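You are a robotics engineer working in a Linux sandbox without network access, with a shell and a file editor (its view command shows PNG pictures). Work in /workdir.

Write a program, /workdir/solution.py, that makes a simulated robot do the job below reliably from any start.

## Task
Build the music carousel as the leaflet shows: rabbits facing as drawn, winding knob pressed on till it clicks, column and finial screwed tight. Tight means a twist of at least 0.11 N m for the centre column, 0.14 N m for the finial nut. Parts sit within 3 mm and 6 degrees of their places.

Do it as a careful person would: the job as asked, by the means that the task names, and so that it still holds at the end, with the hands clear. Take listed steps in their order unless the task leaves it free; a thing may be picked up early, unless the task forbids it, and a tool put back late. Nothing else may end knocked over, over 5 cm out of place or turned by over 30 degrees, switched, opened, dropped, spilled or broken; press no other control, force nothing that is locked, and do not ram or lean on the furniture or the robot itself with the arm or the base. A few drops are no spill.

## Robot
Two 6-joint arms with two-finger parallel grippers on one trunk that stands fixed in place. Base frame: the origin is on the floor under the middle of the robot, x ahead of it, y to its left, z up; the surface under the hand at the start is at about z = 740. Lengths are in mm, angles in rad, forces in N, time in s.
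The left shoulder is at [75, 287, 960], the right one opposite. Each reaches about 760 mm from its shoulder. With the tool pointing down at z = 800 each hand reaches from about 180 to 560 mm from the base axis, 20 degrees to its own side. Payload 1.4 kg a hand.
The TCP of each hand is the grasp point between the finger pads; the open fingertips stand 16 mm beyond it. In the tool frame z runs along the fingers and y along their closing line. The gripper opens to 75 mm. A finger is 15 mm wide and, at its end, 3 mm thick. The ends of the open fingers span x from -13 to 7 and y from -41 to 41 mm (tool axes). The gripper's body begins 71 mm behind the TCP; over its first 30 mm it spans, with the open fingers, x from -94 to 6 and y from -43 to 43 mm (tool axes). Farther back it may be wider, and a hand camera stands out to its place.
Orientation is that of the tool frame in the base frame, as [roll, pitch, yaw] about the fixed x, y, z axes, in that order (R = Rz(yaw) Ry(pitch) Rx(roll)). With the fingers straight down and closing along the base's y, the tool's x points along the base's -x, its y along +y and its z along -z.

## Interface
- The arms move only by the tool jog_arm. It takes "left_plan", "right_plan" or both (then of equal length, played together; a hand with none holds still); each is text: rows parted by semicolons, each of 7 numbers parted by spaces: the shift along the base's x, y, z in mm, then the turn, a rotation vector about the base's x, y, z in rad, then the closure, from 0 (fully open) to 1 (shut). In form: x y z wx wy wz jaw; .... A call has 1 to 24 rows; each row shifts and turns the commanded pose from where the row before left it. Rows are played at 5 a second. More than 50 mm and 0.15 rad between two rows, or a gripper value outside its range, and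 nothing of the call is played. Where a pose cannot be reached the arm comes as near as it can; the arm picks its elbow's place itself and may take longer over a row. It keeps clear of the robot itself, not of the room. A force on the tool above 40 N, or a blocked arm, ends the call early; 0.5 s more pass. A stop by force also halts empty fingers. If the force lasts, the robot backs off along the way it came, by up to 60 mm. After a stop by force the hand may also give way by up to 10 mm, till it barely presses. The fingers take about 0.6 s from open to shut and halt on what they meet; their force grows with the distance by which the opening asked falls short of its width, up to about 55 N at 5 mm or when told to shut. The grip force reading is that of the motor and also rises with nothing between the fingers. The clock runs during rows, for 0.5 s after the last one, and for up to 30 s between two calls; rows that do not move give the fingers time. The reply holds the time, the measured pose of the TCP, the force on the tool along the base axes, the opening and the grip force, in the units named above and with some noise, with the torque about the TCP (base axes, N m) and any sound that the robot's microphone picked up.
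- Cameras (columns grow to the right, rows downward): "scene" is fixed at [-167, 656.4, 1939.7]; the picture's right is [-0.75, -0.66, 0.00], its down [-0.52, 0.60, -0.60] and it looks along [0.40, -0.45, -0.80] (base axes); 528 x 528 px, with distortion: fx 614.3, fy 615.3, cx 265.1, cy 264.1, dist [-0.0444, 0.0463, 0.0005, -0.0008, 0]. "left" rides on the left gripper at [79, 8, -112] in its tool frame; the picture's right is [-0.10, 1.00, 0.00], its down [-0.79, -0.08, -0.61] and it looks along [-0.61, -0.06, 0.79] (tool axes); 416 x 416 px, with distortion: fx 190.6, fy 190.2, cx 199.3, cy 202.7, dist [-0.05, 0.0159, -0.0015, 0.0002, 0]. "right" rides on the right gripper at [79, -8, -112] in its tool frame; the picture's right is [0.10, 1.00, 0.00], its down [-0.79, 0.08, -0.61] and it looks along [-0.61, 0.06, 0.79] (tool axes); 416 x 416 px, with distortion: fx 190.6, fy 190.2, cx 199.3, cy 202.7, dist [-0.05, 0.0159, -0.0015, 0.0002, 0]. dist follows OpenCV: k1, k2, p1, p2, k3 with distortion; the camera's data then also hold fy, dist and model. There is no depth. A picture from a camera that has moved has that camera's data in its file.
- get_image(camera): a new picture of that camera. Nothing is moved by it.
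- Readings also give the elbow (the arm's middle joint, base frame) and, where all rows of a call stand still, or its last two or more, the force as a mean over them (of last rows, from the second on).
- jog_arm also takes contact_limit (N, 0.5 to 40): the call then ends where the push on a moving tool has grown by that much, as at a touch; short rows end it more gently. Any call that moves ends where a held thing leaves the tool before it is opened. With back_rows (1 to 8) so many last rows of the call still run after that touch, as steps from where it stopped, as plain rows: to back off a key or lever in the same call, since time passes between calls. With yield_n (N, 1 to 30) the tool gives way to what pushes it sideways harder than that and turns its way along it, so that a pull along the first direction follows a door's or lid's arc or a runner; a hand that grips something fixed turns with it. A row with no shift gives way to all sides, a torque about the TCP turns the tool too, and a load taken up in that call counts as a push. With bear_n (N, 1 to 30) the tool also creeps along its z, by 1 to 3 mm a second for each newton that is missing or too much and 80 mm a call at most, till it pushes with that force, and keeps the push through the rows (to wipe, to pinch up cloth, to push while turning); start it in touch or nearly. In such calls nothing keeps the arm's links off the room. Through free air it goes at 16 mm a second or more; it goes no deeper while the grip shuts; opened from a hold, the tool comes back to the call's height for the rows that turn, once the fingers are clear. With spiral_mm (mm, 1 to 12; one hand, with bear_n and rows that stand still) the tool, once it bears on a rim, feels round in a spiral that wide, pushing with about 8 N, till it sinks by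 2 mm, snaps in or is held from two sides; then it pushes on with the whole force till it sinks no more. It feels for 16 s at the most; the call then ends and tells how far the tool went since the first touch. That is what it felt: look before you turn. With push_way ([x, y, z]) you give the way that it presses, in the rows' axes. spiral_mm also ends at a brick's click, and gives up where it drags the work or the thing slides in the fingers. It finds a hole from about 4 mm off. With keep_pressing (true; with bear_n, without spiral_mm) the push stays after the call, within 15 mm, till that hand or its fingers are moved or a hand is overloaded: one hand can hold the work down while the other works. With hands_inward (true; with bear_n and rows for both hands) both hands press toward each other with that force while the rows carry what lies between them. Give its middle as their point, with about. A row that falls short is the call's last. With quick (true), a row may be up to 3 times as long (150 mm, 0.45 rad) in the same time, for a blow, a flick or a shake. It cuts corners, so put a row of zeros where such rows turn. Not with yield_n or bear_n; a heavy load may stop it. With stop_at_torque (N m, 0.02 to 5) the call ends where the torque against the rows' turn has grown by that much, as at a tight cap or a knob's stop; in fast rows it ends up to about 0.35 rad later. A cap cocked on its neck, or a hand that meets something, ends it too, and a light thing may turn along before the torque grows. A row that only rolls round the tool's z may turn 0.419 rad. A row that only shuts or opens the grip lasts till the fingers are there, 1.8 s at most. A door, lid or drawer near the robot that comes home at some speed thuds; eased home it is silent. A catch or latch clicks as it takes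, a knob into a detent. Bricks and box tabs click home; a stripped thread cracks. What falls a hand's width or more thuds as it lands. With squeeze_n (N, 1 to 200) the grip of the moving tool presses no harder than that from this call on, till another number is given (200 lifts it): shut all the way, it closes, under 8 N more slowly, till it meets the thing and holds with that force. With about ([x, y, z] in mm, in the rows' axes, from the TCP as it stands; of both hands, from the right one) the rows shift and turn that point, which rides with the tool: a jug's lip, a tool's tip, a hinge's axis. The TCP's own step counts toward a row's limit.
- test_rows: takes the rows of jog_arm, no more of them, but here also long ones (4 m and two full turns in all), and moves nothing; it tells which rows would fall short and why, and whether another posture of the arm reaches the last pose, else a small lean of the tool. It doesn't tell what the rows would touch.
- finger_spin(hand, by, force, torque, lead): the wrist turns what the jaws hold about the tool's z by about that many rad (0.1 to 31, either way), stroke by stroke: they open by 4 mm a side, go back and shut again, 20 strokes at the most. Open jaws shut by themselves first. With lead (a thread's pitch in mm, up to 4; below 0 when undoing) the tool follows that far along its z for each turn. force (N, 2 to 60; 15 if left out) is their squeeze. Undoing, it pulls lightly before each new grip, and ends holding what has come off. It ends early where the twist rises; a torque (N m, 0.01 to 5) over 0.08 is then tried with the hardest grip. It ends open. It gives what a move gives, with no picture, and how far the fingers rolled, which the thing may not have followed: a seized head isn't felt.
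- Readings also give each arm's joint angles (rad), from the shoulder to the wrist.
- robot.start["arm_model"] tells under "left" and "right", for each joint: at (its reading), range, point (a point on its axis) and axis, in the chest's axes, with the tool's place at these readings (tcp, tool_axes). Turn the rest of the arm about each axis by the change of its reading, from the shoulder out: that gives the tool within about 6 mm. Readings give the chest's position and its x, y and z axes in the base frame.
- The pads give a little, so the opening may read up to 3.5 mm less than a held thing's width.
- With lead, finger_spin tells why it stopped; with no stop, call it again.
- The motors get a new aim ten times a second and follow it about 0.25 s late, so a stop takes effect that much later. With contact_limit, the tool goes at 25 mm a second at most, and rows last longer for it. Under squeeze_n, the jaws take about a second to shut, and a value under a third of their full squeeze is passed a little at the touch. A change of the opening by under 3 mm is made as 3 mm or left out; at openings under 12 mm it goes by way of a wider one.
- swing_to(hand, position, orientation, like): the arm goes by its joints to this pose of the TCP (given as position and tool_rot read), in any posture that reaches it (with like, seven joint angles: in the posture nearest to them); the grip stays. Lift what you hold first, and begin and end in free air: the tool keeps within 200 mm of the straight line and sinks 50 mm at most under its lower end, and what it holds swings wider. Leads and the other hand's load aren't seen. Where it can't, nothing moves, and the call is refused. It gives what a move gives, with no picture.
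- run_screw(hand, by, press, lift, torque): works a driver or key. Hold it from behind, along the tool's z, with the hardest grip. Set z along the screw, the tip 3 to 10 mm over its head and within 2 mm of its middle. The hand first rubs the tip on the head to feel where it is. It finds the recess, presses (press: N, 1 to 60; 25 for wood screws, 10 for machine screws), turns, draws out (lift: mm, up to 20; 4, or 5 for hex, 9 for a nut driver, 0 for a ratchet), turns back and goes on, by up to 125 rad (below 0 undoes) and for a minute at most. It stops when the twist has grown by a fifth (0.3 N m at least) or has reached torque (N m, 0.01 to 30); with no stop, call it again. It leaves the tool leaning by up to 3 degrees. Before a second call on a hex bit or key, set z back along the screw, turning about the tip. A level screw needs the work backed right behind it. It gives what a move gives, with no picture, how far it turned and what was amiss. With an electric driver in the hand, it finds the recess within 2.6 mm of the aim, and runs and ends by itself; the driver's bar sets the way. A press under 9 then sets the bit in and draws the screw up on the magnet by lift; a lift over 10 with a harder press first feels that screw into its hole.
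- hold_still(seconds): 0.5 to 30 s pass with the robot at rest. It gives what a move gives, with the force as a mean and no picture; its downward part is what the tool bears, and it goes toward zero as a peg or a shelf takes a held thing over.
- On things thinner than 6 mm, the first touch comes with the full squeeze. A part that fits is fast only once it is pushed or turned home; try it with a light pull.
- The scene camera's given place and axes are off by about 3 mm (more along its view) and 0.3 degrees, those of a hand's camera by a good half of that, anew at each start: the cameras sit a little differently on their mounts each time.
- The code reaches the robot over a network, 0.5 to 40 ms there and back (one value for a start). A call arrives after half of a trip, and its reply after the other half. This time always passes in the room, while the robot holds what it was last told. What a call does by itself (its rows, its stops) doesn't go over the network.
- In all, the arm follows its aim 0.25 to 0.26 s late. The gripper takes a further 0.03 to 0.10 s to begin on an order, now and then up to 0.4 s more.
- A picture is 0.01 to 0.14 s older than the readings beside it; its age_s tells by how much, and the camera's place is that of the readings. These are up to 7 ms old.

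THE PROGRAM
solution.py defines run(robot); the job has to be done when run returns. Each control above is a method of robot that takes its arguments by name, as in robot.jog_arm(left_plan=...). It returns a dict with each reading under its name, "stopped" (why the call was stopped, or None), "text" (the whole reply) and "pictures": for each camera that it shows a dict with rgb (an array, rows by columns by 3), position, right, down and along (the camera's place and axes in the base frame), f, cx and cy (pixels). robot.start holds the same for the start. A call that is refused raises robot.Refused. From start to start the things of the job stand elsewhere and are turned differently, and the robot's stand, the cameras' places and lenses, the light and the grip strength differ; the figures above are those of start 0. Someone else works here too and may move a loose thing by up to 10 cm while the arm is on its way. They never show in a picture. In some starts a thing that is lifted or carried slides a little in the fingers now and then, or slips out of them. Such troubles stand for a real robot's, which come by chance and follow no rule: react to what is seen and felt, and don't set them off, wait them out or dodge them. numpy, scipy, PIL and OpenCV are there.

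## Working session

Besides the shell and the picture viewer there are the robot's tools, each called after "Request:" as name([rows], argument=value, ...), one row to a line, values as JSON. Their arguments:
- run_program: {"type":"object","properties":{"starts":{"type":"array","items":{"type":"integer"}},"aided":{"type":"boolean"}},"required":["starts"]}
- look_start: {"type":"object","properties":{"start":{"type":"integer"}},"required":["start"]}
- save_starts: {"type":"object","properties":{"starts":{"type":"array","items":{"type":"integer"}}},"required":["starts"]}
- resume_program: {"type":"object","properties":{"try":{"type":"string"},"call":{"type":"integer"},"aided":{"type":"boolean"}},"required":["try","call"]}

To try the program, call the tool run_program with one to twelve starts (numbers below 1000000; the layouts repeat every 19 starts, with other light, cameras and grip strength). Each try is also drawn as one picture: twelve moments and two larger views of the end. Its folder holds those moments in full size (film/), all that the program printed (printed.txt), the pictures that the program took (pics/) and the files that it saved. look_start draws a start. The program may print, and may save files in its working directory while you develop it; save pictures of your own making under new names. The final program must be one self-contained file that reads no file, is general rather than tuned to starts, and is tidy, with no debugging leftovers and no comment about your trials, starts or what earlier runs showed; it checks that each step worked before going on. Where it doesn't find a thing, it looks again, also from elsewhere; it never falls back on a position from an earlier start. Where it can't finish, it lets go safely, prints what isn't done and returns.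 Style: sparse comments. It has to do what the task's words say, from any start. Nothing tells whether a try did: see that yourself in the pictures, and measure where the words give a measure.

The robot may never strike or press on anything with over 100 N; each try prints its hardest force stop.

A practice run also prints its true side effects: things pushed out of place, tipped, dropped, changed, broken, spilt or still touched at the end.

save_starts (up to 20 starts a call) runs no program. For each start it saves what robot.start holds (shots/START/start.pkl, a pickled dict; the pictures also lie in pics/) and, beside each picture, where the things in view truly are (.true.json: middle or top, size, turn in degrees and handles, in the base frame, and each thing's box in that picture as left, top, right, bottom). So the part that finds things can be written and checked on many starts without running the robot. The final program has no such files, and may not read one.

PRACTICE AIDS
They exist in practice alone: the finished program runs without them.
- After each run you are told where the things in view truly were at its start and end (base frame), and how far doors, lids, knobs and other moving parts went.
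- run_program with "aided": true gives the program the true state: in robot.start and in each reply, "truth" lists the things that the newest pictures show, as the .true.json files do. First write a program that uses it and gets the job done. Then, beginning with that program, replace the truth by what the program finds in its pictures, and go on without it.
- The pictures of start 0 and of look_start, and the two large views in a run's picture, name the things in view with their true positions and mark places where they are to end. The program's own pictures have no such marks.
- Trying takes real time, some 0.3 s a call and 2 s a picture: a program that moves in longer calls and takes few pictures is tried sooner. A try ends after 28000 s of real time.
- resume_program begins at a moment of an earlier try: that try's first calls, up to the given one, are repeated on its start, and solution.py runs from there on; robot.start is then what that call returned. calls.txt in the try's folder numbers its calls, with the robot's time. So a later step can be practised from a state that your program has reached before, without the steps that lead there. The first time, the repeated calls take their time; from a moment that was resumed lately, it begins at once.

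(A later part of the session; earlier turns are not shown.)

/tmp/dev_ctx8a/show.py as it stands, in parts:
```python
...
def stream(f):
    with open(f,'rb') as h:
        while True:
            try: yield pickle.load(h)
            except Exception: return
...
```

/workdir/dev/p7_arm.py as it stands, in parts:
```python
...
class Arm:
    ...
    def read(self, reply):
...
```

```bash
cd /workdir && grep -v -e settle runs/030_start60/log.txt | cut -c1-200 | head -60; cat dev/show.py; cat dev/p2_parts.py
```

```text
[0 0s] ends {'left': np.float64(754.0), 'right': np.float64(602.0)}
[4 10s] located case [520.05  30.96] -93.81 295.31 265.14
[4 10s] located base tray [468.07 329.16] -83.26 860.12 798.88
[4 10s] located top tray [ 510.9  -319.76] -90.15 979.53 897.12
[4 10s] ==== step 0 draw_case case real 13
[4 10s] spot [335.    -5.14]
[13 30s] seen case 0.82 581.35 0.57
[17 35s] align [1.21 0.01 1.01]
[19 37s] grip 7.8 8 [-1.27 -0.77 -0.22 -0.04 -0.28 -0.05] 0.77
[25 48s] case [365.02  -7.88 740.  ] -84.41 0.77
[25 48s] ==== step 1 mount movement real 61
[25 48s] way movement 0.04 left [ 0.  -0.3  0.6  1.8  0.7  0.   0.3] [-0.  -0.7  0.7  1.6  0.8  0.  -0.1]
[27 53s] seen movement 0.69 102.76 0.98
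[30 56s] align [-0.06 -0.48 -1.18]
[32 59s] grip 5.0 6 [-0.88  0.04  0.83 -0.29 -0.34 -0.1 ] 0.67
[34 61s] held 0.63 127.49 [-1.   -0.11  0.82  0.08 -0.57  0.23] 5.0
[34 61s] DROPPING movement row 7 of 15 [390.22 204.89 762.94]
[36 68s] TROUBLE the movement has slipped out
[41 78s] check case 232.97 198.56
[41 78s] check base tray 806.52 797.35
[41 78s] check top tray 965.59 879.74
[44 85s] guesses [(array([373., 131., 768.]), 0), (array([373., 131., 768.]), 0), (array([365., 131., 773.]), 23)]
[50 98s]   guess [379. 156. 756.] 121 34 1395.62 1253.08 [1.21 0.96 0.85]
[50 98s]   guess [379. 157. 756.] 121 -145 1397.54 1248.43 [1.21 0.95 0.84]
[50 98s]   guess [373. 130. 768.] 0 -84 718.66 730.43 [0.68 0.86 1.25]
[50 98s]   guess [374. 131. 767.] 9 94 704.05 621.51 [0.66 0.75 1.08]
[50 98s]   guess [373. 130. 767.] 0 -85 714.48 725.58 [0.7  0.85 1.22]
[50 98s]   guess [378. 140. 758.] 99 164 522.61 303.59 [0.4  0.49 0.75]
[50 98s]   guess [377. 139. 758.] 99 -16 520.49 255.04 [0.4  0.39 0.74]
[50 98s]   guess [359. 136. 753.] 104 174 499.24 236.03 [0.53 0.4  0.57]
[50 98s] sighted movement (array([379.17, 156.46, 755.81]), np.float64(120.69357818217624))
[50 98s] TROUBLE there is no way to carry the movement
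[53 116s] check case 261.18 210.67
[53 116s] check base tray 793.83 785.08
[53 116s] check top tray 967.26 881.75
[55 122s] guesses [(array([380., 159., 756.]), 121), (array([377., 207., 762.]), 90), (array([377., 207., 762.]), 90)]
[61 135s]   guess [378. 163. 760.] 124 56 1589.03 1414.42 [1.18 0.96 0.72]
[61 135s]   guess [375. 172. 760.] 114 110 1453.9 1264.6 [1.31 0.93 0.61]
[61 135s]   guess [375. 172. 760.] 114 -70 1454.23 1265.15 [1.31 0.93 0.62]
[61 135s]   guess [374. 185. 756.] 102 154 1238.45 973.21 [1.09 0.92 0.54]
[61 135s]   guess [374. 185. 756.] 101 -26 1234.51 967.87 [1.1  0.93 0.53]
[61 135s]   guess [372. 175. 783.] 39 59 837.84 398.8 [0.59 0.55 0.33]
[61 135s]   guess [373. 184. 787.] 0 109 490.06 16.26 [0.38 0.37 0.17]
[61 135s]   guess [373. 184. 787.] 0 -70 493.44 21.74 [0.38 0.36 0.18]
[61 135s] sighted movement (array([378.26, 162.8 , 759.88]), np.float64(123.61468390537487))
[61 135s] way movement 8.43 left [-15.   -0.4   1.    1.3   1.1  -0.    0. ] [16.3 -0.3  0.6  1.9  0.6 -0.3 -1. ]
[63 148s] seen movement 0.02 86.75 0.25
[63 148s]   stays movement 2.16 22.57 87.49 [ 3.37  1.14 -0.13 -1.07  0.03 27.68]
[63 148s] TROUBLE the movement isn't where it was
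[66 155s] check case 261.18 211.75
[66 155s] check base tray 785.59 777.59
[66 155s] check top tray 968.61 880.51
[68 161s] guesses [(array([377., 164., 760.]), 123), (array([380., 214., 762.]), 90), (array([380., 214., 762.]), 90)]
[74 174s]   guess [374. 179. 762.] 123 53 1767.94 1577.93 [1.01 1.2  0.8 ]
[74 174s]   guess [370. 173. 760.] 115 113 1333.95 1100.19 [1.13 0.83 0.59]
[74 174s]   guess [370. 174. 760.] 115 -65 1336.91 1099.86 [1.12 0.84 0.58]
[74 174s]   guess [378. 173. 765.] 118 25 1492.1 1263.64 [0.72 0.99 1.  ]
[74 174s]   guess [379. 173. 765.] 117 -155 1489.97 1253.48 [0.71 0.98 1.01]
[74 174s]   guess [367. 182. 785.] 32 65 811.75 353.54 [0.5  0.48 0.38]
[74 174s]   guess [365. 183. 779.] 19 115 592.83 166.44 [0.49 0.55 0.16]
# show.py RUN scale cols crop(0/1) n n n-m ... : pictures with the fitted model drawn in
exec(open('/workdir/dev/lib.py').read())
def stream(f):
    with open(f,'rb') as h:
        while True:
            try: yield pickle.load(h)
            except Exception: return
def rundir(r): return sorted(glob.glob('/workdir/runs/%s*'%r))[0]
def picture(p): return p if np.ndim(p['rgb'])==3 else dict(p,rgb=cv2.imdecode(p['rgb'],1))
def gripper(hand,a):
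    s=SIDE[hand]; return [(finger_shape(k,k!=s),a['tool']@at(0,k*a['opening']/2)) for k in (-1,1)]+[(palm_shape(s),a['tool'])]
if __name__=='__main__':
    d=rundir(sys.argv[1]); sc=float(sys.argv[2]); cols=int(sys.argv[3]); crop=int(sys.argv[4]); want=set()
    for x in sys.argv[5:]: want|=set(range(int(x.split('-')[0]),int(x.split('-')[-1])+1))
    calls={c[0]:c for c in stream(d+'/calls.pkl') if c[0] in want}; obs={o[0]:o for o in stream(d+'/obs.pkl') if o[0] in want}; ims=[]
    for n in sorted(obs):
        _,hand,before,cam,st,dt=obs[n]; v=View(picture(calls[n][3]['pictures'][hand]))
        items=[(SHAPES[k],T) for k,T,_,_ in st['things']]; m=len(items)
        if hand!='scene': items+=gripper(hand,st['arms'][hand])
        e=Edges(v,cam,items,range(m),3); off,w=e.match(v,e.uv,2)
        if os.environ.get('RAW'): e=e.subset(np.arange(0)); w=off=np.zeros(0)
        a=overlay(v,e,w=w*(np.abs(off)<1.1),sc=sc,flip=hand!='scene')
        if hand=='scene': a=cv2.resize(a,(int(416*sc),)*2)
        if crop: a=a[int(160*sc):int(360*sc),int(115*sc):int(315*sc)].copy() if hand!='left' else a[int(160*sc):int(360*sc),int(100*sc):int(300*sc)].copy()
        cv2.putText(a,str(n),(4,16),0,0.55,(0,255,255),2); ims.append(a)
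    cv2.imwrite('/workdir/v/a.png',tile(ims,cols)); print(sorted(obs))


# ---------------------------------------------------------------- the kit and the gripper

PINE, WALNUT, MAPLE, BARK = (205, 172, 118), (92, 62, 48), (185, 145, 85), (60, 42, 30)
BRASS, STEEL, AMBER, WHITE = (190, 138, 35), (140, 135, 125), (215, 148, 30), (215, 210, 195)
GREEN, FIR, PINK, BLUE, SLATE = (135, 190, 115), (38, 95, 48), (200, 105, 130), (100, 120, 135), (80, 95, 108)
DARK = (45, 44, 40)

SPINDLE, PIN, SHAFT = (20, 0), (-28, -17), (-58, -28)
TREES = ((-74, 18), (-52, 55))
SADDLES = [at(yaw=k * np.pi / 2) @ at(0, -36) for k in range(4)]
SOCKETS = [at(yaw=(k + 0.5) * np.pi / 2) @ at(49) for k in range(4)]

# What lies where on each tray.
LAYOUT = {
    "base tray": [("movement", 115, -105), ("large gear", -45, -95), ("small gear", 40, -100), ("deck", -50, 60),
                  ("tree", 110, 20), ("tree", 110, 90), ("knob", -125, -100)],
    "top tray": [("turntable", -85, 75), ("column", 122, -110), ("canopy", 60, 75), ("finial", 130, -15)]
    + [("rabbit", -115 + 65 * k, -45) for k in range(4)] + [("pole", -115 + 55 * k, -110) for k in range(4)],
}


def tray_shape(name):
    s = Shape().box(BLUE, 312, 292, 0, 5, edges=False)
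    rim = [(0, 0), (0, 10.1), (1.2, 11.3), (2.8, 11.3), (4, 10.1), (4, 0)]
    for side in (-1, 1):
        s.block(BLUE, [(end * 146, side * (150 - u), z) for u, z in rim for end in (-1, 1)])
        s.block(BLUE, [(side * (160 - u), end * 136, z) for u, z in rim for end in (-1, 1)])
    s.lines = [(p, q) for p, q in s.lines if norm(p - q) > 50]
    cups = {"tree": (8, 5, 5, 13.5), "pole": (8, 5.4, 5, 17), "column": (15, 12.4, 5, 14.7)}
    for kind, x, y in LAYOUT[name]:
        if kind in cups:
            s.tube(SLATE, *cups[kind], x, y)
        elif kind == "rabbit":
            s.frame(SLATE, 27, 13.2, 2.3, 5, 12, at(x, y))
    return s


def kit_shapes():
    S = {name: tray_shape(name) for name in LAYOUT}
    s = S["case"] = Shape().frame(WALNUT, 174, 134, 8, 0, 44).box(WALNUT, 174, 134, 0, 8)
    s.turned(BRASS, [(7.8, 8), (7.8, 26), (3.7, 26), (3.7, 88.5), (2.2, 90), (0, 90)], *SPINDLE)
    s.turned(BRASS, [(4.9, 8), (4.9, 26), (2.7, 26), (2.7, 39), (1.7, 40), (0, 40)], *PIN)
    s.frame(MAPLE, 44.5, 36.9, 2.4, 8, 12.5, at(*SHAFT))
    s = S["movement"] = Shape().box((85, 80, 75), 41.2, 33.4, 0, 15.2).box(STEEL, 41.1, 33.3, 15, 15.25, edges=False)
    s.tube(BRASS, 10, 0, 18, 21.8).turned((170, 160, 145), [(2.9, 21.8), (2.9, 55.5), (1.9, 56.5), (0, 56.5)])
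    S["small gear"] = Shape().turned(WHITE, [(21.5, 0), (21.5, 3.9), (7.9, 3.9)]).tube(WHITE, 7.9, 2.7, 3.9, 15)
    S["large gear"] = Shape().turned(AMBER, [(29, 0), (29, 3.7), (9.2, 3.7)]).tube(AMBER, 9.2, 4.2, 3.7, 15)
    s = S["deck"] = Shape().box(GREEN, 190, 150, 6, 11).tube(MAPLE, 12.9, 4.3, 11, 22, *SPINDLE)
    s.turned((30, 40, 25), [(4.4, 11.02), (0, 11.02)], *SHAFT)
    for place in TREES:
        s.tube(BARK, 7.8, 4, 11, 19, *place)
    s = S["tree"] = Shape().turned(BARK, [(0, 0), (4.2, 0), (4.2, 16)], creases=())
    s.turned(FIR, [(4.2, 16), (9, 16), (11.3, 20), (11.3, 33.5), (5, 46.8), (0, 49)], creases=(1,))
    s = S["knob"] = Shape().turned(BRASS, [(3, 0), (11.1, 0), (11.1, 15.4), (9.7, 17), (0, 17)])
    s.turned(BARK, [(0, 0), (3, 0)], creases=())
    s = S["turntable"] = Shape().turned((150, 85, 85), [(58.1, 0), (58.1, 6)])
    s.turned(MAPLE, [(58.1, 6), (11, 6)], creases=()).tube(MAPLE, 11, 4.1, 6, 18)
    for saddle, socket in zip(SADDLES, SOCKETS):
        s.frame(PINK, 24.9, 11, 3.1, 6, 12.8, saddle).tube(BRASS, 7.1, 3.9, 6, 16.4, *socket[:2, 3])
    s = S["column"] = Shape().turned(PINK, [(10.9, 58), (10.9, 71.6), (3.9, 71.6)])
    s.turned(PINK, [(0, 0), (10.9, 0)], creases=())
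    bands = (0, 12, 18, 32, 38, 52, 58)
    for k in range(6):
        s.turned(WHITE if k % 2 else PINK, [(10.9, bands[k]), (10.9, bands[k + 1])], creases=(0,))
    s.turned((140, 100, 25), [(3.9, 71.6), (3.9, 94.4), (2.9, 95.4), (0, 95.4)], creases=(1,))
    s = S["rabbit"] = Shape().box((165, 125, 65), 24.2, 9.7, 0, 11.6).box(PINK, 9, 10.7, 22, 30.4, at(-3.8))
    for outline in ([(-12.5, 12), (-13, 24), (-9, 29.5), (2, 30), (10.5, 24), (10, 12)],
                    [(-13, 15), (-18, 18), (-18, 20), (-13, 21.5)],
                    [(2, 30), (5, 33.5), (10.5, 35), (14, 33.5), (18, 29.5), (17.5, 26.5), (10.5, 24)],
                    [(5, 33.5), (2.5, 43), (4, 45), (9.5, 44.5), (10.5, 35)]):
        s.block(WHITE, [(x, y, z) for x, z in outline for y in (-5, 5)])
    S["pole"] = Shape().turned(BRASS, [(0, 0), (3.6, 0), (3.6, 67.2), (2.8, 68), (0, 68)], creases=(1, 2))
    s = S["canopy"] = Shape().turned((210, 160, 165), [(60, 0), (60, 10.8), (11.2, 24.6)])
    s.tube(PINK, 11.2, 4.2, 24.6, 34.8)
    S["finial"] = Shape().turned(BRASS, [(0, 0), (10.3, 0), (10.3, 11.7), (2.4, 25.4), (0, 25.4)])
    return S


SHAPES = kit_shapes()

# A finger's sections in the tool frame: z, x of the back edge, y of the inner and of the outer face.
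FINGER = np.array([(13.6, -4, -0.2, 2.7), (0, -19.1, 0.4, 5.2), (-12, -28.6, 0.9, 7.2), (-30, -43.6, 1.6, 14.5),
                   (-42, -53.3, 2.1, 19.6), (-50, -68, 2.5, 22.9), (-56, -94, 2.7, 23.7), (-63.3, -94, 3, 24.5)])
FRONT, TIP = 6.5, 16.0


def finger_shape(side, carriage):
    s = Shape()
    levels = [[(x, side * y, z) for x in (FRONT, back) for y in ys] for z, back, *ys in FINGER]
    for lower, upper in zip(levels, levels[1:]):
        s.block(DARK, lower + upper)
    if carriage:
        s.box(DARK, 48.5, 60.6, -69.5, -63.2, at(-19.8, -5.2 * side))
    return s


def palm_shape(side):
    s = Shape().box(DARK, 86, 81.6, -80, -70.6, at(-45, -2.7 * side)).box(DARK, 70, 73.4, -86.9, -80, at(-43.4))
    return s.turned(DARK, [(28.4, -170), (28.4, -86.9)], -44)


@lru_cache(64)
def gripper_points(opening):
    """Points over the fingers, the palm, the wrist and the camera, to keep clear of things."""
    P = []
    for z in np.arange(TIP, -65, -4):
        back, inner, outer = (np.interp(-z, -FINGER[:, 0], FINGER[:, k]) for k in (1, 2, 3))
        P += [(x, side * (opening / 2 + y), z) for side in (-1, 1) for y in (inner, outer)
              for x in np.linspace(back, FRONT, int((FRONT - back) / 6) + 2)]
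    P += [(x, y, z) for x in np.linspace(-94, 6, 14) for y in np.linspace(-43, 43, 12) for z in (-64, -100)]
    P += [(x, y, z) for x in (-110, -44, 10) for y in (-45, 0, 45) for z in (-140, -190)]
    P += [(x, y, z) for x in (20, 45, 65, 80, 98) for y in (-22, 0, 22) for z in (-98, -130)]
    return np.array(P)
```

```bash
cd /workdir && RAW=1 python dev/show.py 030_start60 1.4 3 0 44-50
```

```text
Traceback (most recent call last):
  File "/workdir/dev/show.py", line 17, in <module>
    _,hand,before,cam,st,dt=obs[n]; v=View(picture(calls[n][3]['pictures'][hand]))
                                                   ~~~~~~~~~~~~~~~~~~~~~~~^^^^^^
KeyError: 'scene'
```

View /workdir/v/a.png

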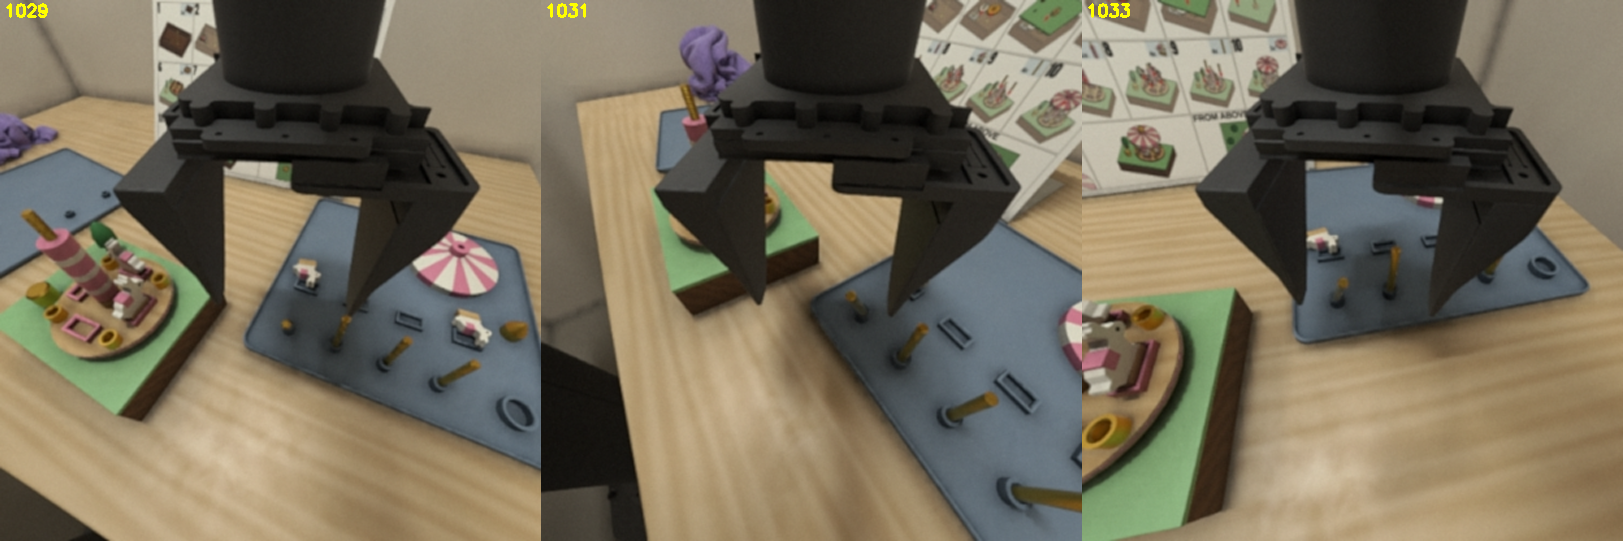

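```bash
cd /workdir && python - <<'E'
import re
s=open('dev/show.py').read()
s=s.replace("obs={o[0]:o for o in stream(d+'/obs.pkl') if o[0] in want}","obs={o[0]:o for o in stream(d+'/obs.pkl') if o[0] in want and o[1] in calls[o[0]][3].get('pictures',{})}")
open('dev/show.py','w').write(s)
E
RAW=1 python dev/show.py 030_start60 1.3 4 0 44-50
```

```text
[44, 46, 48, 50]
```

View /workdir/v/a.png

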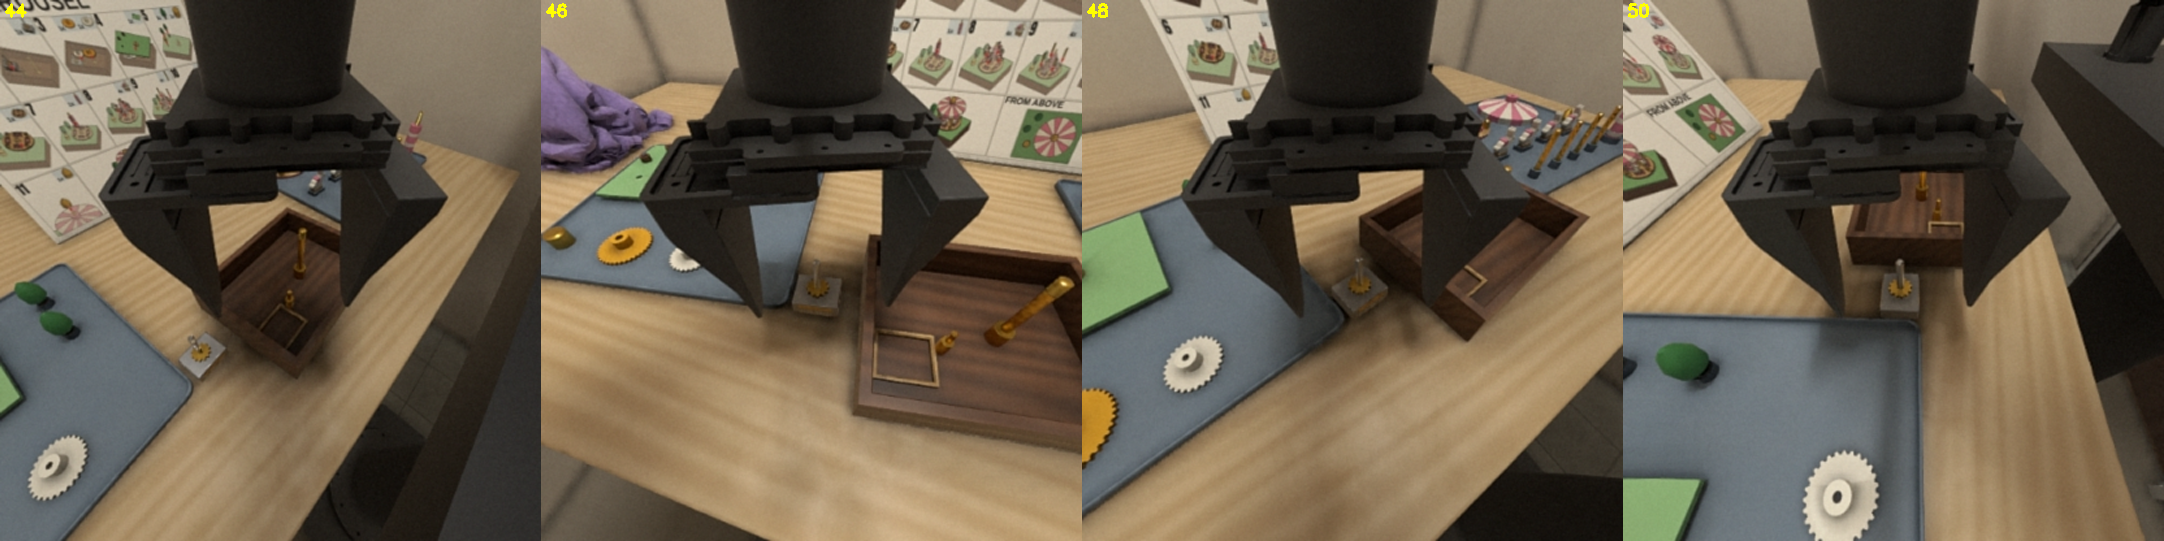

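```bash
cd /workdir && dev/L 030_start57 -e "====" -e TROUBLE -e DROPP -e sighted -e GIVEN -e placed | sed 's/np.float64//; s/array//' | cut -c1-130
```

```text
[3 8s] ==== step 0 draw_case case real 10
[27 47s] ==== step 1 mount movement real 61
[38 64s] DROPPING movement row 0 of 19 [369.9  224.07 765.12]
[40 69s] TROUBLE the movement has slipped out
[53 97s] sighted movement (([368.96, 224.32, 773.06]), (0.3262002892610632))
[73 133s] placed movement [ 0.25 -0.08  0.47 -0.1   0.96  0.14] 0.77 108.8 0.64
[73 133s] ==== step 2 mount large gear real 190
[83 147s] DROPPING large gear row 2 of 21 [356.31 384.82 765.53]
[85 154s] TROUBLE the large gear has slipped out
[98 178s] sighted large gear (([358.58, 385.12, 752.76]), (1.6148268030454507))
[129 219s] placed large gear [-0.5  -0.55  0.21 -0.7   1.86 -0.  ] 0.65 114.06 0.81
[129 219s] ==== step 3 mount small gear real 320
[140 237s] DROPPING small gear row 3 of 21 [363.81 300.98 764.88]
[142 243s] TROUBLE the small gear has slipped out
[155 270s] sighted small gear (([363.46, 301.21, 753.01]), (0.5036694559423537))
[180 309s] placed small gear [-0.28 -0.3   2.24 -0.02 -0.6   0.  ] 0.77 94.51 0.68
[180 309s] ==== step 4 mount deck real 440
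[191 324s] DROPPING deck row 1 of 22 [506.42 409.35 760.11]
[193 331s] TROUBLE the deck has slipped out
[206 357s] sighted deck (([506.67, 409.5 , 758.66]), (0.3632115328099626))
[233 407s] placed deck [-0.2  -0.11  0.13 -0.25  0.03 -0.04] 0.86 385.25 0.96
[233 407s] ==== step 5 mount tree real 586
[243 421s] DROPPING tree row 3 of 12 [489.94 245.71 764.95]
[245 428s] TROUBLE the tree has slipped out
[259 457s] sighted tree (([481.57, 226.93, 768.03]), (0.36514856538788826))
[282 496s] placed tree [ 0.02  0.19 -0.7  -0.24 -0.18  0.  ] 0.66 22.46 0.72
[282 496s] ==== step 6 mount tree real 707
[292 510s] DROPPING tree row 5 of 13 [559.06 255.79 762.63]
[294 517s] TROUBLE the tree has slipped out
[308 547s] sighted tree (([504.3 , 159.2 , 749.09]), (86.08658204425446))
[338 600s] sighted tree (([560.06, 255.08, 768.41]), (4.745370043898589))
[365 639s] placed tree [-0.01  0.11 -0.01 -0.76  0.33 -0.  ] 0.86 24.07 0.79
[365 639s] ==== step 7 mount knob real 905
[376 655s] DROPPING knob row 0 of 24 [340.13 462.74 766.36]
[378 661s] TROUBLE the knob has slipped out
[390 683s] sighted knob (([340.06, 462.88, 753.09]), (1.0362913642839182))
[431 742s] placed knob [-0.02 -0.04  1.68 -0.16  0.39 -0.  ] 0.75 55.31 0.98
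[431 742s] ==== step 8 mount turntable real 1068
[454 782s] DROPPING turntable row 2 of 18 [ 594.06 -218.11  763.72]
[456 789s] TROUBLE the turntable has slipped out
[468 819s] sighted turntable (([ 594.11, -217.79,  754.05]), (0.11592198088255093))
[495 892s] placed turntable [-0.3  -0.17  0.34 -0.01 -0.05 -0.59] 0.69 651.73 0.83
[495 892s] ==== step 9 screw_on column real 1314
[509 912s] DROPPING column row 4 of 21 [ 410.79 -423.89  764.97]
[511 919s] TROUBLE the column has slipped out
[523 944s] sighted column (([ 411.77, -424.13,  792.75]), (0.4895701746934156))
[553 998s] placed column [ 0.2  -0.38  0.97  0.07  0.07 -0.01] 0.4 133.78 0.56
[629 1132s] ==== step 10 mount rabbit real 1787
[639 1153s] DROPPING rabbit row 6 of 24 [ 475.43 -188.45  763.14]
[641 1159s] TROUBLE the rabbit has slipped out
[654 1191s] sighted rabbit (([ 505.35, -189.79,  753.01]), (97.84520829754099))
[654 1191s] TROUBLE there is no way to carry the rabbit
[665 1235s] sighted rabbit (([ 505.3 , -189.77,  753.  ]), (97.42619062510454))
[665 1235s] TROUBLE there is no way to carry the rabbit
[675 1282s] sighted rabbit (([ 505.17, -189.84,  753.16]), (97.96876242434396))
[675 1282s] TROUBLE there is no way to carry the rabbit
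[685 1323s] sighted rabbit (([ 505.28, -189.66,  753.21]), (97.83908548604533))
[685 1323s] TROUBLE there is no way to carry the rabbit
[685 1323s] GIVEN UP there is no way to carry the rabbit
[686 1344s] ==== step 11 mount rabbit real 2093
[697 1359s] DROPPING rabbit row 2 of 24 [ 479.36 -252.73  765.66]
[699 1366s] TROUBLE the rabbit has slipped out
[711 1393s] sighted rabbit (([ 458.45, -252.02,  754.6 ]), (100.75515328430484))
[711 1393s] TROUBLE there is no way to carry the rabbit
[721 1440s] sighted rabbit (([ 458.54, -252.19,  754.58]), (101.81661775316907))
[721 1440s] TROUBLE there is no way to carry the rabbit
[732 1488s] sighted rabbit (([ 458.49, -252.27,  754.68]), (102.90065318309809))
[732 1488s] TROUBLE there is no way to carry the rabbit
[742 1529s] sighted rabbit (([ 458.35, -252.1 ,  754.68]), (101.18892607167709))
[742 1529s] TROUBLE there is no way to carry the rabbit
[742 1529s] GIVEN UP there is no way to carry the rabbit
[743 1550s] ==== step 12 mount rabbit real 2394
[753 1567s] DROPPING rabbit row 3 of 24 [ 476.49 -317.98  763.36]
[755 1575s] TROUBLE the rabbit has slipped out
[768 1602s] sighted rabbit (([ 476.81, -340.68,  765.11]), (100.10725536377167))
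[768 1602s] TROUBLE there is no way to carry the rabbit
[779 1643s] sighted rabbit (([ 475.71, -341.05,  767.08]), (100.5788365848539))
[779 1643s] TROUBLE there is no way to carry the rabbit
[789 1680s] sighted rabbit (([ 474.3 , -341.5 ,  769.64]), (96.8984236016935))
[789 1680s] TROUBLE there is no way to carry the rabbit
[799 1718s] sighted rabbit (([ 475.84, -341.11,  766.91]), (101.95315252200562))
[799 1718s] TROUBLE there is no way to carry the rabbit
[799 1718s] GIVEN UP there is no way to carry the rabbit
[800 1736s] ==== step 13 mount rabbit real 2659
[816 1761s] DROPPING rabbit row 6 of 24 [ 477.35 -382.79  765.79]
[818 1767s] TROUBLE the rabbit has slipped out
[831 1795s] sighted rabbit (([ 461.76, -375.31,  755.31]), (95.92004682600805))
[831 1795s] TROUBLE there is no way to carry the rabbit
[841 1830s] sighted rabbit (([ 462.07, -375.4 ,  755.13]), (95.30264271746792))
[841 1830s] TROUBLE there is no way to carry the rabbit
[852 1867s] sighted rabbit (([ 462.49, -375.21,  755.16]), (96.69323540386567))
[852 1867s] TROUBLE there is no way to carry the rabbit
[863 1906s] sighted rabbit (([ 462.19, -375.36,  755.16]), (96.82333099078174))
[863 1906s] TROUBLE there is no way to carry the rabbit
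[863 1906s] GIVEN UP there is no way to carry the rabbit
[864 1923s] ==== step 14 mount pole real 2922
[873 1936s] DROPPING pole row 7 of 12 [ 412.78 -187.1   765.74]
[875 1943s] TROUBLE the pole has slipped out
[887 1969s] sighted pole (([465.68, -66.39, 745.16]), (92.30779360807365))
[887 1969s] TROUBLE there is no way to carry the pole
[898 2005s] sighted pole (([464.63, -66.33, 744.71]), (88.38007104991077))
[898 2005s] TROUBLE there is no way to carry the pole
[909 2043s] sighted pole (([465.43, -66.18, 745.03]), (92.0031642117022))
[909 2043s] TROUBLE there is no way to carry the pole
[920 2080s] sighted pole (([465.63, -65.9 , 744.37]), (90.6036488138264))
[920 2080s] TROUBLE there is no way to carry the pole
[920 2080s] GIVEN UP there is no way to carry the pole
[921 2092s] ==== step 15 mount pole real 3152
[930 2102s] DROPPING pole row 4 of 18 [ 410.7  -243.13  765.73]
[932 2109s] TROUBLE the pole has slipped out
[944 2132s] sighted pole (([ 414.5 , -239.38,  778.4 ]), (8.587216844787376))
[966 2166s] placed pole [ 0.07  0.07 -1.44  0.25  0.21 -0.  ] 0.92 43.44 0.88
[966 2166s] ==== step 16 mount pole real 3248
[977 2181s] DROPPING pole row 0 of 24 [ 414.09 -297.18  766.3 ]
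[979 2186s] TROUBLE the pole has slipped out
[991 2208s] sighted pole (([ 412.16, -297.79,  777.82]), (0.7613809109387703))
[1087 2328s] placed pole [-0.16 -0.07  0.02  1.   -2.23  0.02] 0.17 31.17 0.19
[1087 2328s] TROUBLE the pole has left its seat
[1099 2356s] sighted pole (([347.98, -22.51, 815.01]), (99.81468762591061))
[1145 2438s] sighted pole (([ 412.87, -297.71,  775.62]), (1.1733262285828734))
[1224 2554s] placed pole [-0.09  0.09  0.61  0.14 -2.56 -0.  ] 0.15 40.46 -0.31
[1224 2554s] TROUBLE the pole has left its seat
[1235 2580s] sighted pole (([279.8 ,  -0.63, 794.41]), (90.61461158023495))
[1272 2660s] sighted pole (([364.9 , 341.82, 748.7 ]), (92.23725749665567))
[1312 2722s] sighted pole (([ 412.68, -297.96,  776.26]), (6.594231256514455))
[1348 2778s] placed pole [-0.28 -0.04 -1.31  0.02 -0.17  0.  ] 0.56 40.56 0.91
[1348 2778s] ==== step 17 mount pole real 4303
[1357 2792s] DROPPING pole row 4 of 15 [ 410.87 -352.72  764.83]
[1359 2798s] TROUBLE the pole has slipped out
[1371 2821s] sighted pole (([ 463.51, -308.15,  750.43]), (92.10019249139714))
[1482 2967s] TROUBLE the pole doesn't go in
[1493 2989s] sighted pole (([ 445.78, -325.93,  747.67]), (90.9319979565013))
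[1535 3057s] sighted pole (([ 412.09, -187.84,  778.16]), (0.5048488315179714))
[1559 3092s] placed pole [-0.89 -0.17 -0.45  0.03  0.33 -0.07] 0.34 36.21 0.68
[1559 3092s] ==== step 18 mount canopy real 4852
[1568 3104s] DROPPING canopy row 6 of 24 [ 595.68 -362.75  760.79]
[1570 3109s] TROUBLE the canopy has slipped out
[1582 3133s] sighted canopy (([ 595.07, -362.42,  762.63]), (0.18311630487925107))
[1616 3185s] sighted canopy (([ 581.66, -350.56,  762.4 ]), (0.1535098800424547))
[1647 3231s] placed canopy [ 0.41 -0.86  0.06  0.47  0.36  0.  ] 0.6 222.4 0.51
[1647 3231s] ==== step 19 screw_on finial real 5061
[1657 3247s] DROPPING finial row 3 of 24 [ 505.06 -432.76  762.88]
[1659 3252s] TROUBLE the finial has slipped out
[1671 3275s] sighted finial (([ 504.31, -432.81,  757.2 ]), (0.5832965025170787))
[1697 3316s] placed finial [-0.33  0.69  1.46  0.95  0.15 -0.  ] 0.69 50.41 -0.03
```

```bash
cd /workdir && dev/L 030_start63 -e "====" -e TROUBLE -e DROPP -e sighted -e GIVEN | sed 's/np.float64//; s/array//' | cut -c1-110
```

```text
[3 8s] ==== step 0 draw_case case real 13
[23 45s] ==== step 1 mount movement real 62
[34 61s] DROPPING movement row 1 of 17 [386.46 201.6  765.07]
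[36 66s] TROUBLE the movement has slipped out
[49 95s] sighted movement (([386.34, 202.47, 774.03]), (0.2564175276178691))
[77 143s] ==== step 2 mount large gear real 208
[89 159s] DROPPING large gear row 2 of 20 [397.78 362.74 765.58]
[91 165s] TROUBLE the large gear has slipped out
[104 190s] sighted large gear (([398.13, 362.76, 752.77]), (1.4959791613401152))
[127 222s] ==== step 3 mount small gear real 319
[137 236s] DROPPING small gear row 0 of 20 [392.56 277.76 765.06]
[139 242s] TROUBLE the small gear has slipped out
[151 267s] sighted small gear (([393.34, 277.35, 752.92]), (0.2795582717407308))
[173 296s] ==== step 4 mount deck real 417
[182 309s] DROPPING deck row 1 of 21 [548.73 366.7  754.61]
[184 316s] TROUBLE the deck has slipped out
[197 342s] sighted deck (([549.6 , 366.7 , 758.35]), (0.26893725726154))
[225 391s] ==== step 5 mount tree real 561
[238 406s] DROPPING tree row 2 of 11 [514.23 207.31 767.33]
[240 413s] TROUBLE the tree has slipped out
[254 442s] sighted tree (([550.85,  46.96, 750.01]), (90.23993717546671))
[286 503s] sighted tree (([401.55, 293.97, 755.41]), (87.30641194967022))
[316 562s] sighted tree (([512.23, 206.5 , 767.94]), (2.799662705455221))
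[349 613s] ==== step 6 mount tree real 890
[367 634s] DROPPING tree row 3 of 15 [583.92 206.03 766.92]
[369 640s] TROUBLE the tree has slipped out
[382 670s] sighted tree (([590.21, 227.97, 752.69]), (79.99294090673472))
[426 739s] sighted tree (([526.4 , 169.81, 754.85]), (88.4076405302877))
[454 795s] sighted tree (([402.07, 293.65, 755.72]), (89.50888224121537))
[478 837s] ==== step 7 mount knob real 1221
[488 852s] DROPPING knob row 1 of 24 [393.54 443.2  765.55]
[490 858s] TROUBLE the knob has slipped out
[502 881s] sighted knob (([394.74, 443.24, 752.7 ]), (1.47045467534449))
[532 929s] ==== step 8 mount turntable real 1363
[549 963s] DROPPING turntable row 2 of 17 [ 588.1  -234.17  765.14]
[551 970s] TROUBLE the turntable has slipped out
[563 1004s] sighted turntable (([ 586.04, -234.06,  753.86]), (0.09003413297643416))
[587 1069s] ==== step 9 screw_on column real 1594
[594 1082s] DROPPING column row 4 of 5 [ 404.19 -439.14  745.16]
[597 1090s] TROUBLE the column has slipped out
[609 1115s] sighted column (([ 404.71, -438.58,  792.12]), (0.2741198471343077))
[704 1287s] ==== step 10 mount rabbit real 2071
[714 1307s] DROPPING rabbit row 4 of 5 [ 470.8  -200.71  745.07]
[717 1314s] TROUBLE the rabbit has slipped out
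[730 1346s] sighted rabbit (([ 470.09, -199.53,  766.86]), (3.007988100527611))
[755 1406s] ==== step 11 mount rabbit real 2263
[766 1428s] DROPPING rabbit row 1 of 24 [ 468.47 -264.22  764.19]
[768 1434s] TROUBLE the rabbit has slipped out
[780 1462s] sighted rabbit False
[788 1491s] sighted rabbit False
[800 1527s] sighted rabbit False
[812 1563s] sighted rabbit False
[826 1605s] sighted rabbit False
[836 1638s] sighted rabbit (([ 479.51, -224.73,  758.47]), (99.96228322136781))
[836 1638s] TROUBLE there is no way to carry the rabbit
[847 1680s] sighted rabbit False
[855 1709s] sighted rabbit False
[867 1746s] sighted rabbit False
[879 1785s] sighted rabbit False
[893 1827s] sighted rabbit False
[903 1862s] sighted rabbit False
[915 1898s] sighted rabbit (([ 467.96, -235.57,  770.66]), (23.329302422953766))
[917 1912s] TROUBLE the rabbit isn't where it was
[927 1939s] sighted rabbit (([ 470.9 , -233.97,  760.91]), (55.12444206878609))
[944 1979s] TROUBLE the rabbit isn't between the fingers
[957 2010s] sighted rabbit (([ 488.06, -230.61,  753.07]), (80.468381095499))
[973 2037s] TROUBLE the rabbit isn't between the fingers
[973 2037s] GIVEN UP the rabbit isn't between the fingers
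[975 2040s] ==== step 12 mount rabbit real 3182
[985 2057s] DROPPING rabbit row 5 of 24 [ 470.93 -328.57  764.4 ]
[987 2064s] TROUBLE the rabbit has slipped out
[1000 2092s] sighted rabbit (([ 447.7 , -338.18,  753.69]), (100.03975544395911))
[1000 2092s] TROUBLE there is no way to carry the rabbit
[1011 2127s] sighted rabbit (([ 447.79, -338.14,  753.48]), (100.81922289360575))
[1011 2127s] TROUBLE there is no way to carry the rabbit
[1022 2162s] sighted rabbit (([ 447.78, -338.19,  753.58]), (101.00931409029278))
[1022 2162s] TROUBLE there is no way to carry the rabbit
[1033 2197s] sighted rabbit (([ 447.78, -338.14,  753.46]), (100.91101110134318))
[1033 2197s] TROUBLE there is no way to carry the rabbit
[1033 2197s] GIVEN UP there is no way to carry the rabbit
[1034 2210s] ==== step 13 mount rabbit real 3377
[1050 2234s] DROPPING rabbit row 4 of 5 [ 470.93 -394.39  745.09]
[1053 2242s] TROUBLE the rabbit has slipped out
[1066 2270s] sighted rabbit (([ 471.97, -393.82,  767.43]), (2.3096079594806533))
[1092 2330s] ==== step 14 mount pole real 3556
[1101 2344s] DROPPING pole row 0 of 12 [ 405.31 -198.52  765.66]
[1103 2350s] TROUBLE the pole has slipped out
[1115 2375s] sighted pole (([ 404.96, -198.8 ,  778.39]), (0.3862308364268825))
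[1135 2406s] ==== step 15 mount pole real 3679
[1147 2420s] DROPPING pole row 3 of 24 [ 405.41 -253.95  764.61]
[1149 2426s] TROUBLE the pole has slipped out
[1161 2450s] sighted pole (([ 408.87, -251.96,  778.29]), (8.074047607498438))
[1185 2487s] ==== step 16 mount pole real 3809
[1194 2500s] DROPPING pole row 3 of 24 [ 406.01 -309.17  764.01]
[1196 2506s] TROUBLE the pole has slipped out
[1208 2529s] sighted pole (([ 405.81, -309.49,  778.26]), (1.0797387345288942))
[1236 2568s] ==== step 17 mount pole real 3942
[1249 2586s] DROPPING pole row 7 of 20 [ 405.92 -363.51  765.11]
[1251 2593s] TROUBLE the pole has slipped out
[1263 2618s] sighted pole (([ 393.36, -309.43,  749.48]), (87.47118686196846))
[1343 2733s] sighted pole (([ 405.89, -364.2 ,  778.7 ]), (0.5998130922916898))
[1365 2768s] ==== step 18 mount canopy real 4267
[1375 2781s] DROPPING canopy row 1 of 24 [ 588.01 -372.61  760.4 ]
[1377 2785s] TROUBLE the canopy has slipped out
[1389 2810s] sighted canopy (([ 587.1 , -372.77,  762.67]), (0.1839522335681844))
[1413 2859s] ==== step 19 screw_on finial real 4404
[1422 2872s] DROPPING finial row 0 of 24 [ 501.05 -443.32  763.39]
[1424 2878s] TROUBLE the finial has slipped out
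[1436 2901s] sighted finial (([ 500.01, -441.78,  757.68]), (1.0856936839117233))
```

```bash
cd /workdir && ls runs/030_start57 | tr '\n' ' '; cat dev/ck.py dev/pl.py; RAW=1 python dev/show.py 030_start57 2.2 4 1 650-654 707-711 764-768 827-831
```

```text
calls.pkl calls.txt ck00_3.pkl ck01_27.pkl ck02_73.pkl ck03_129.pkl ck04_180.pkl ck05_233.pkl ck06_282.pkl ck07_365.pkl ck08_431.pkl ck09_495.pkl ck10_629.pkl ck11_686.pkl ck12_743.pkl ck13_800.pkl ck14_864.pkl ck15_921.pkl ck16_966.pkl ck17_1348.pkl ck18_1559.pkl ck19_1647.pkl ck20_1867.pkl ck60_685.pkl ck61_742.pkl ck62_799.pkl ck63_863.pkl ck64_920.pkl film film.png log.txt obs.pkl pics printed.txt solution.py __name__='x'
exec(open('/workdir/dev/show.py').read())
def log(*a): pass
class Un(pickle.Unpickler):
    def persistent_load(s, p): return None if p == 'rec' else SHAPES[p[6:]] if p.startswith('shape:') else globals()[p]
def load(r,k): return Un(open(glob.glob(rundir(r)+'/ck%02d_*'%k)[0],'rb')).load()
# pl.py RUN : planner on lying parts
exec(open('/workdir/dev/ck.py').read())
from multiprocessing import Pool
def one(a):
    k,kind,seed=a
    job=load(sys.argv[1],k); rng=np.random.default_rng(seed)
    step,part,parent,local=[s for s in job.steps() if s[1].kind==kind and s[1].parent.kind.endswith('tray')][0]
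    home=part.pose()
    while True:
        R=rot([0,0,rng.uniform(0,6.28)])@rot([rng.choice([-1,1])*np.pi/2,0,0]); P=part.shape.outline@R.T
        c=home[:3,3]+np.r_[rng.normal(size=2)*35,0]; T=pose(R,[*(c[:2]-(R@part.shape.ball[0])[:2]),TABLE+5.3-P[:,2].min()])
        if job.world.clearance(apply(T,part.shape.outline)+[0,0,2],[part])>1: break
    job.world.put(part,None,T,np.zeros(6)); out=[]
    def tilt(U): return round(np.arcsin(U[2,0])/-DEG)
    def put_by(part,way):
        out.append((round(way.cost,1),way.arm.hand[0],tilt(part.pose()@way.hold),tilt(way.seat.pose()@way.hold),'L' if lies(way.seat.pose()) else 'U')); job.world.put(part,way.seat.parent,way.seat.local,np.zeros(6))
    class Done(Exception): pass
    def carry(part,way,entry): put_by(part,way); raise Done
    job.put_by=put_by; job.carry=carry; t=time.time()
    try: step(part,parent,local)
    except Done: pass
    except Trouble as e: out.append(str(e))
    return kind,c[:2].round(),round(np.arctan2(R[1,2],R[0,2])/DEG),[tuple(map(lambda v:float(v) if isinstance(v,np.floating) else v,o)) if type(o)==tuple else o for o in out],'%.0fs'%(time.time()-t)
J=[(k,kind,s) for k,kind in ((1,'movement'),(5,'tree'),(7,'knob'),(9,'column'),(11,'rabbit'),(15,'pole'),(20,'finial')) for s in range(int(sys.argv[2])) if len(sys.argv)<4 or kind in sys.argv[3:]]
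if 1:
    for r in map(one,J): print(*r)
[650, 652, 654, 707, 709, 711, 764, 766, 768, 827, 829, 831]
```

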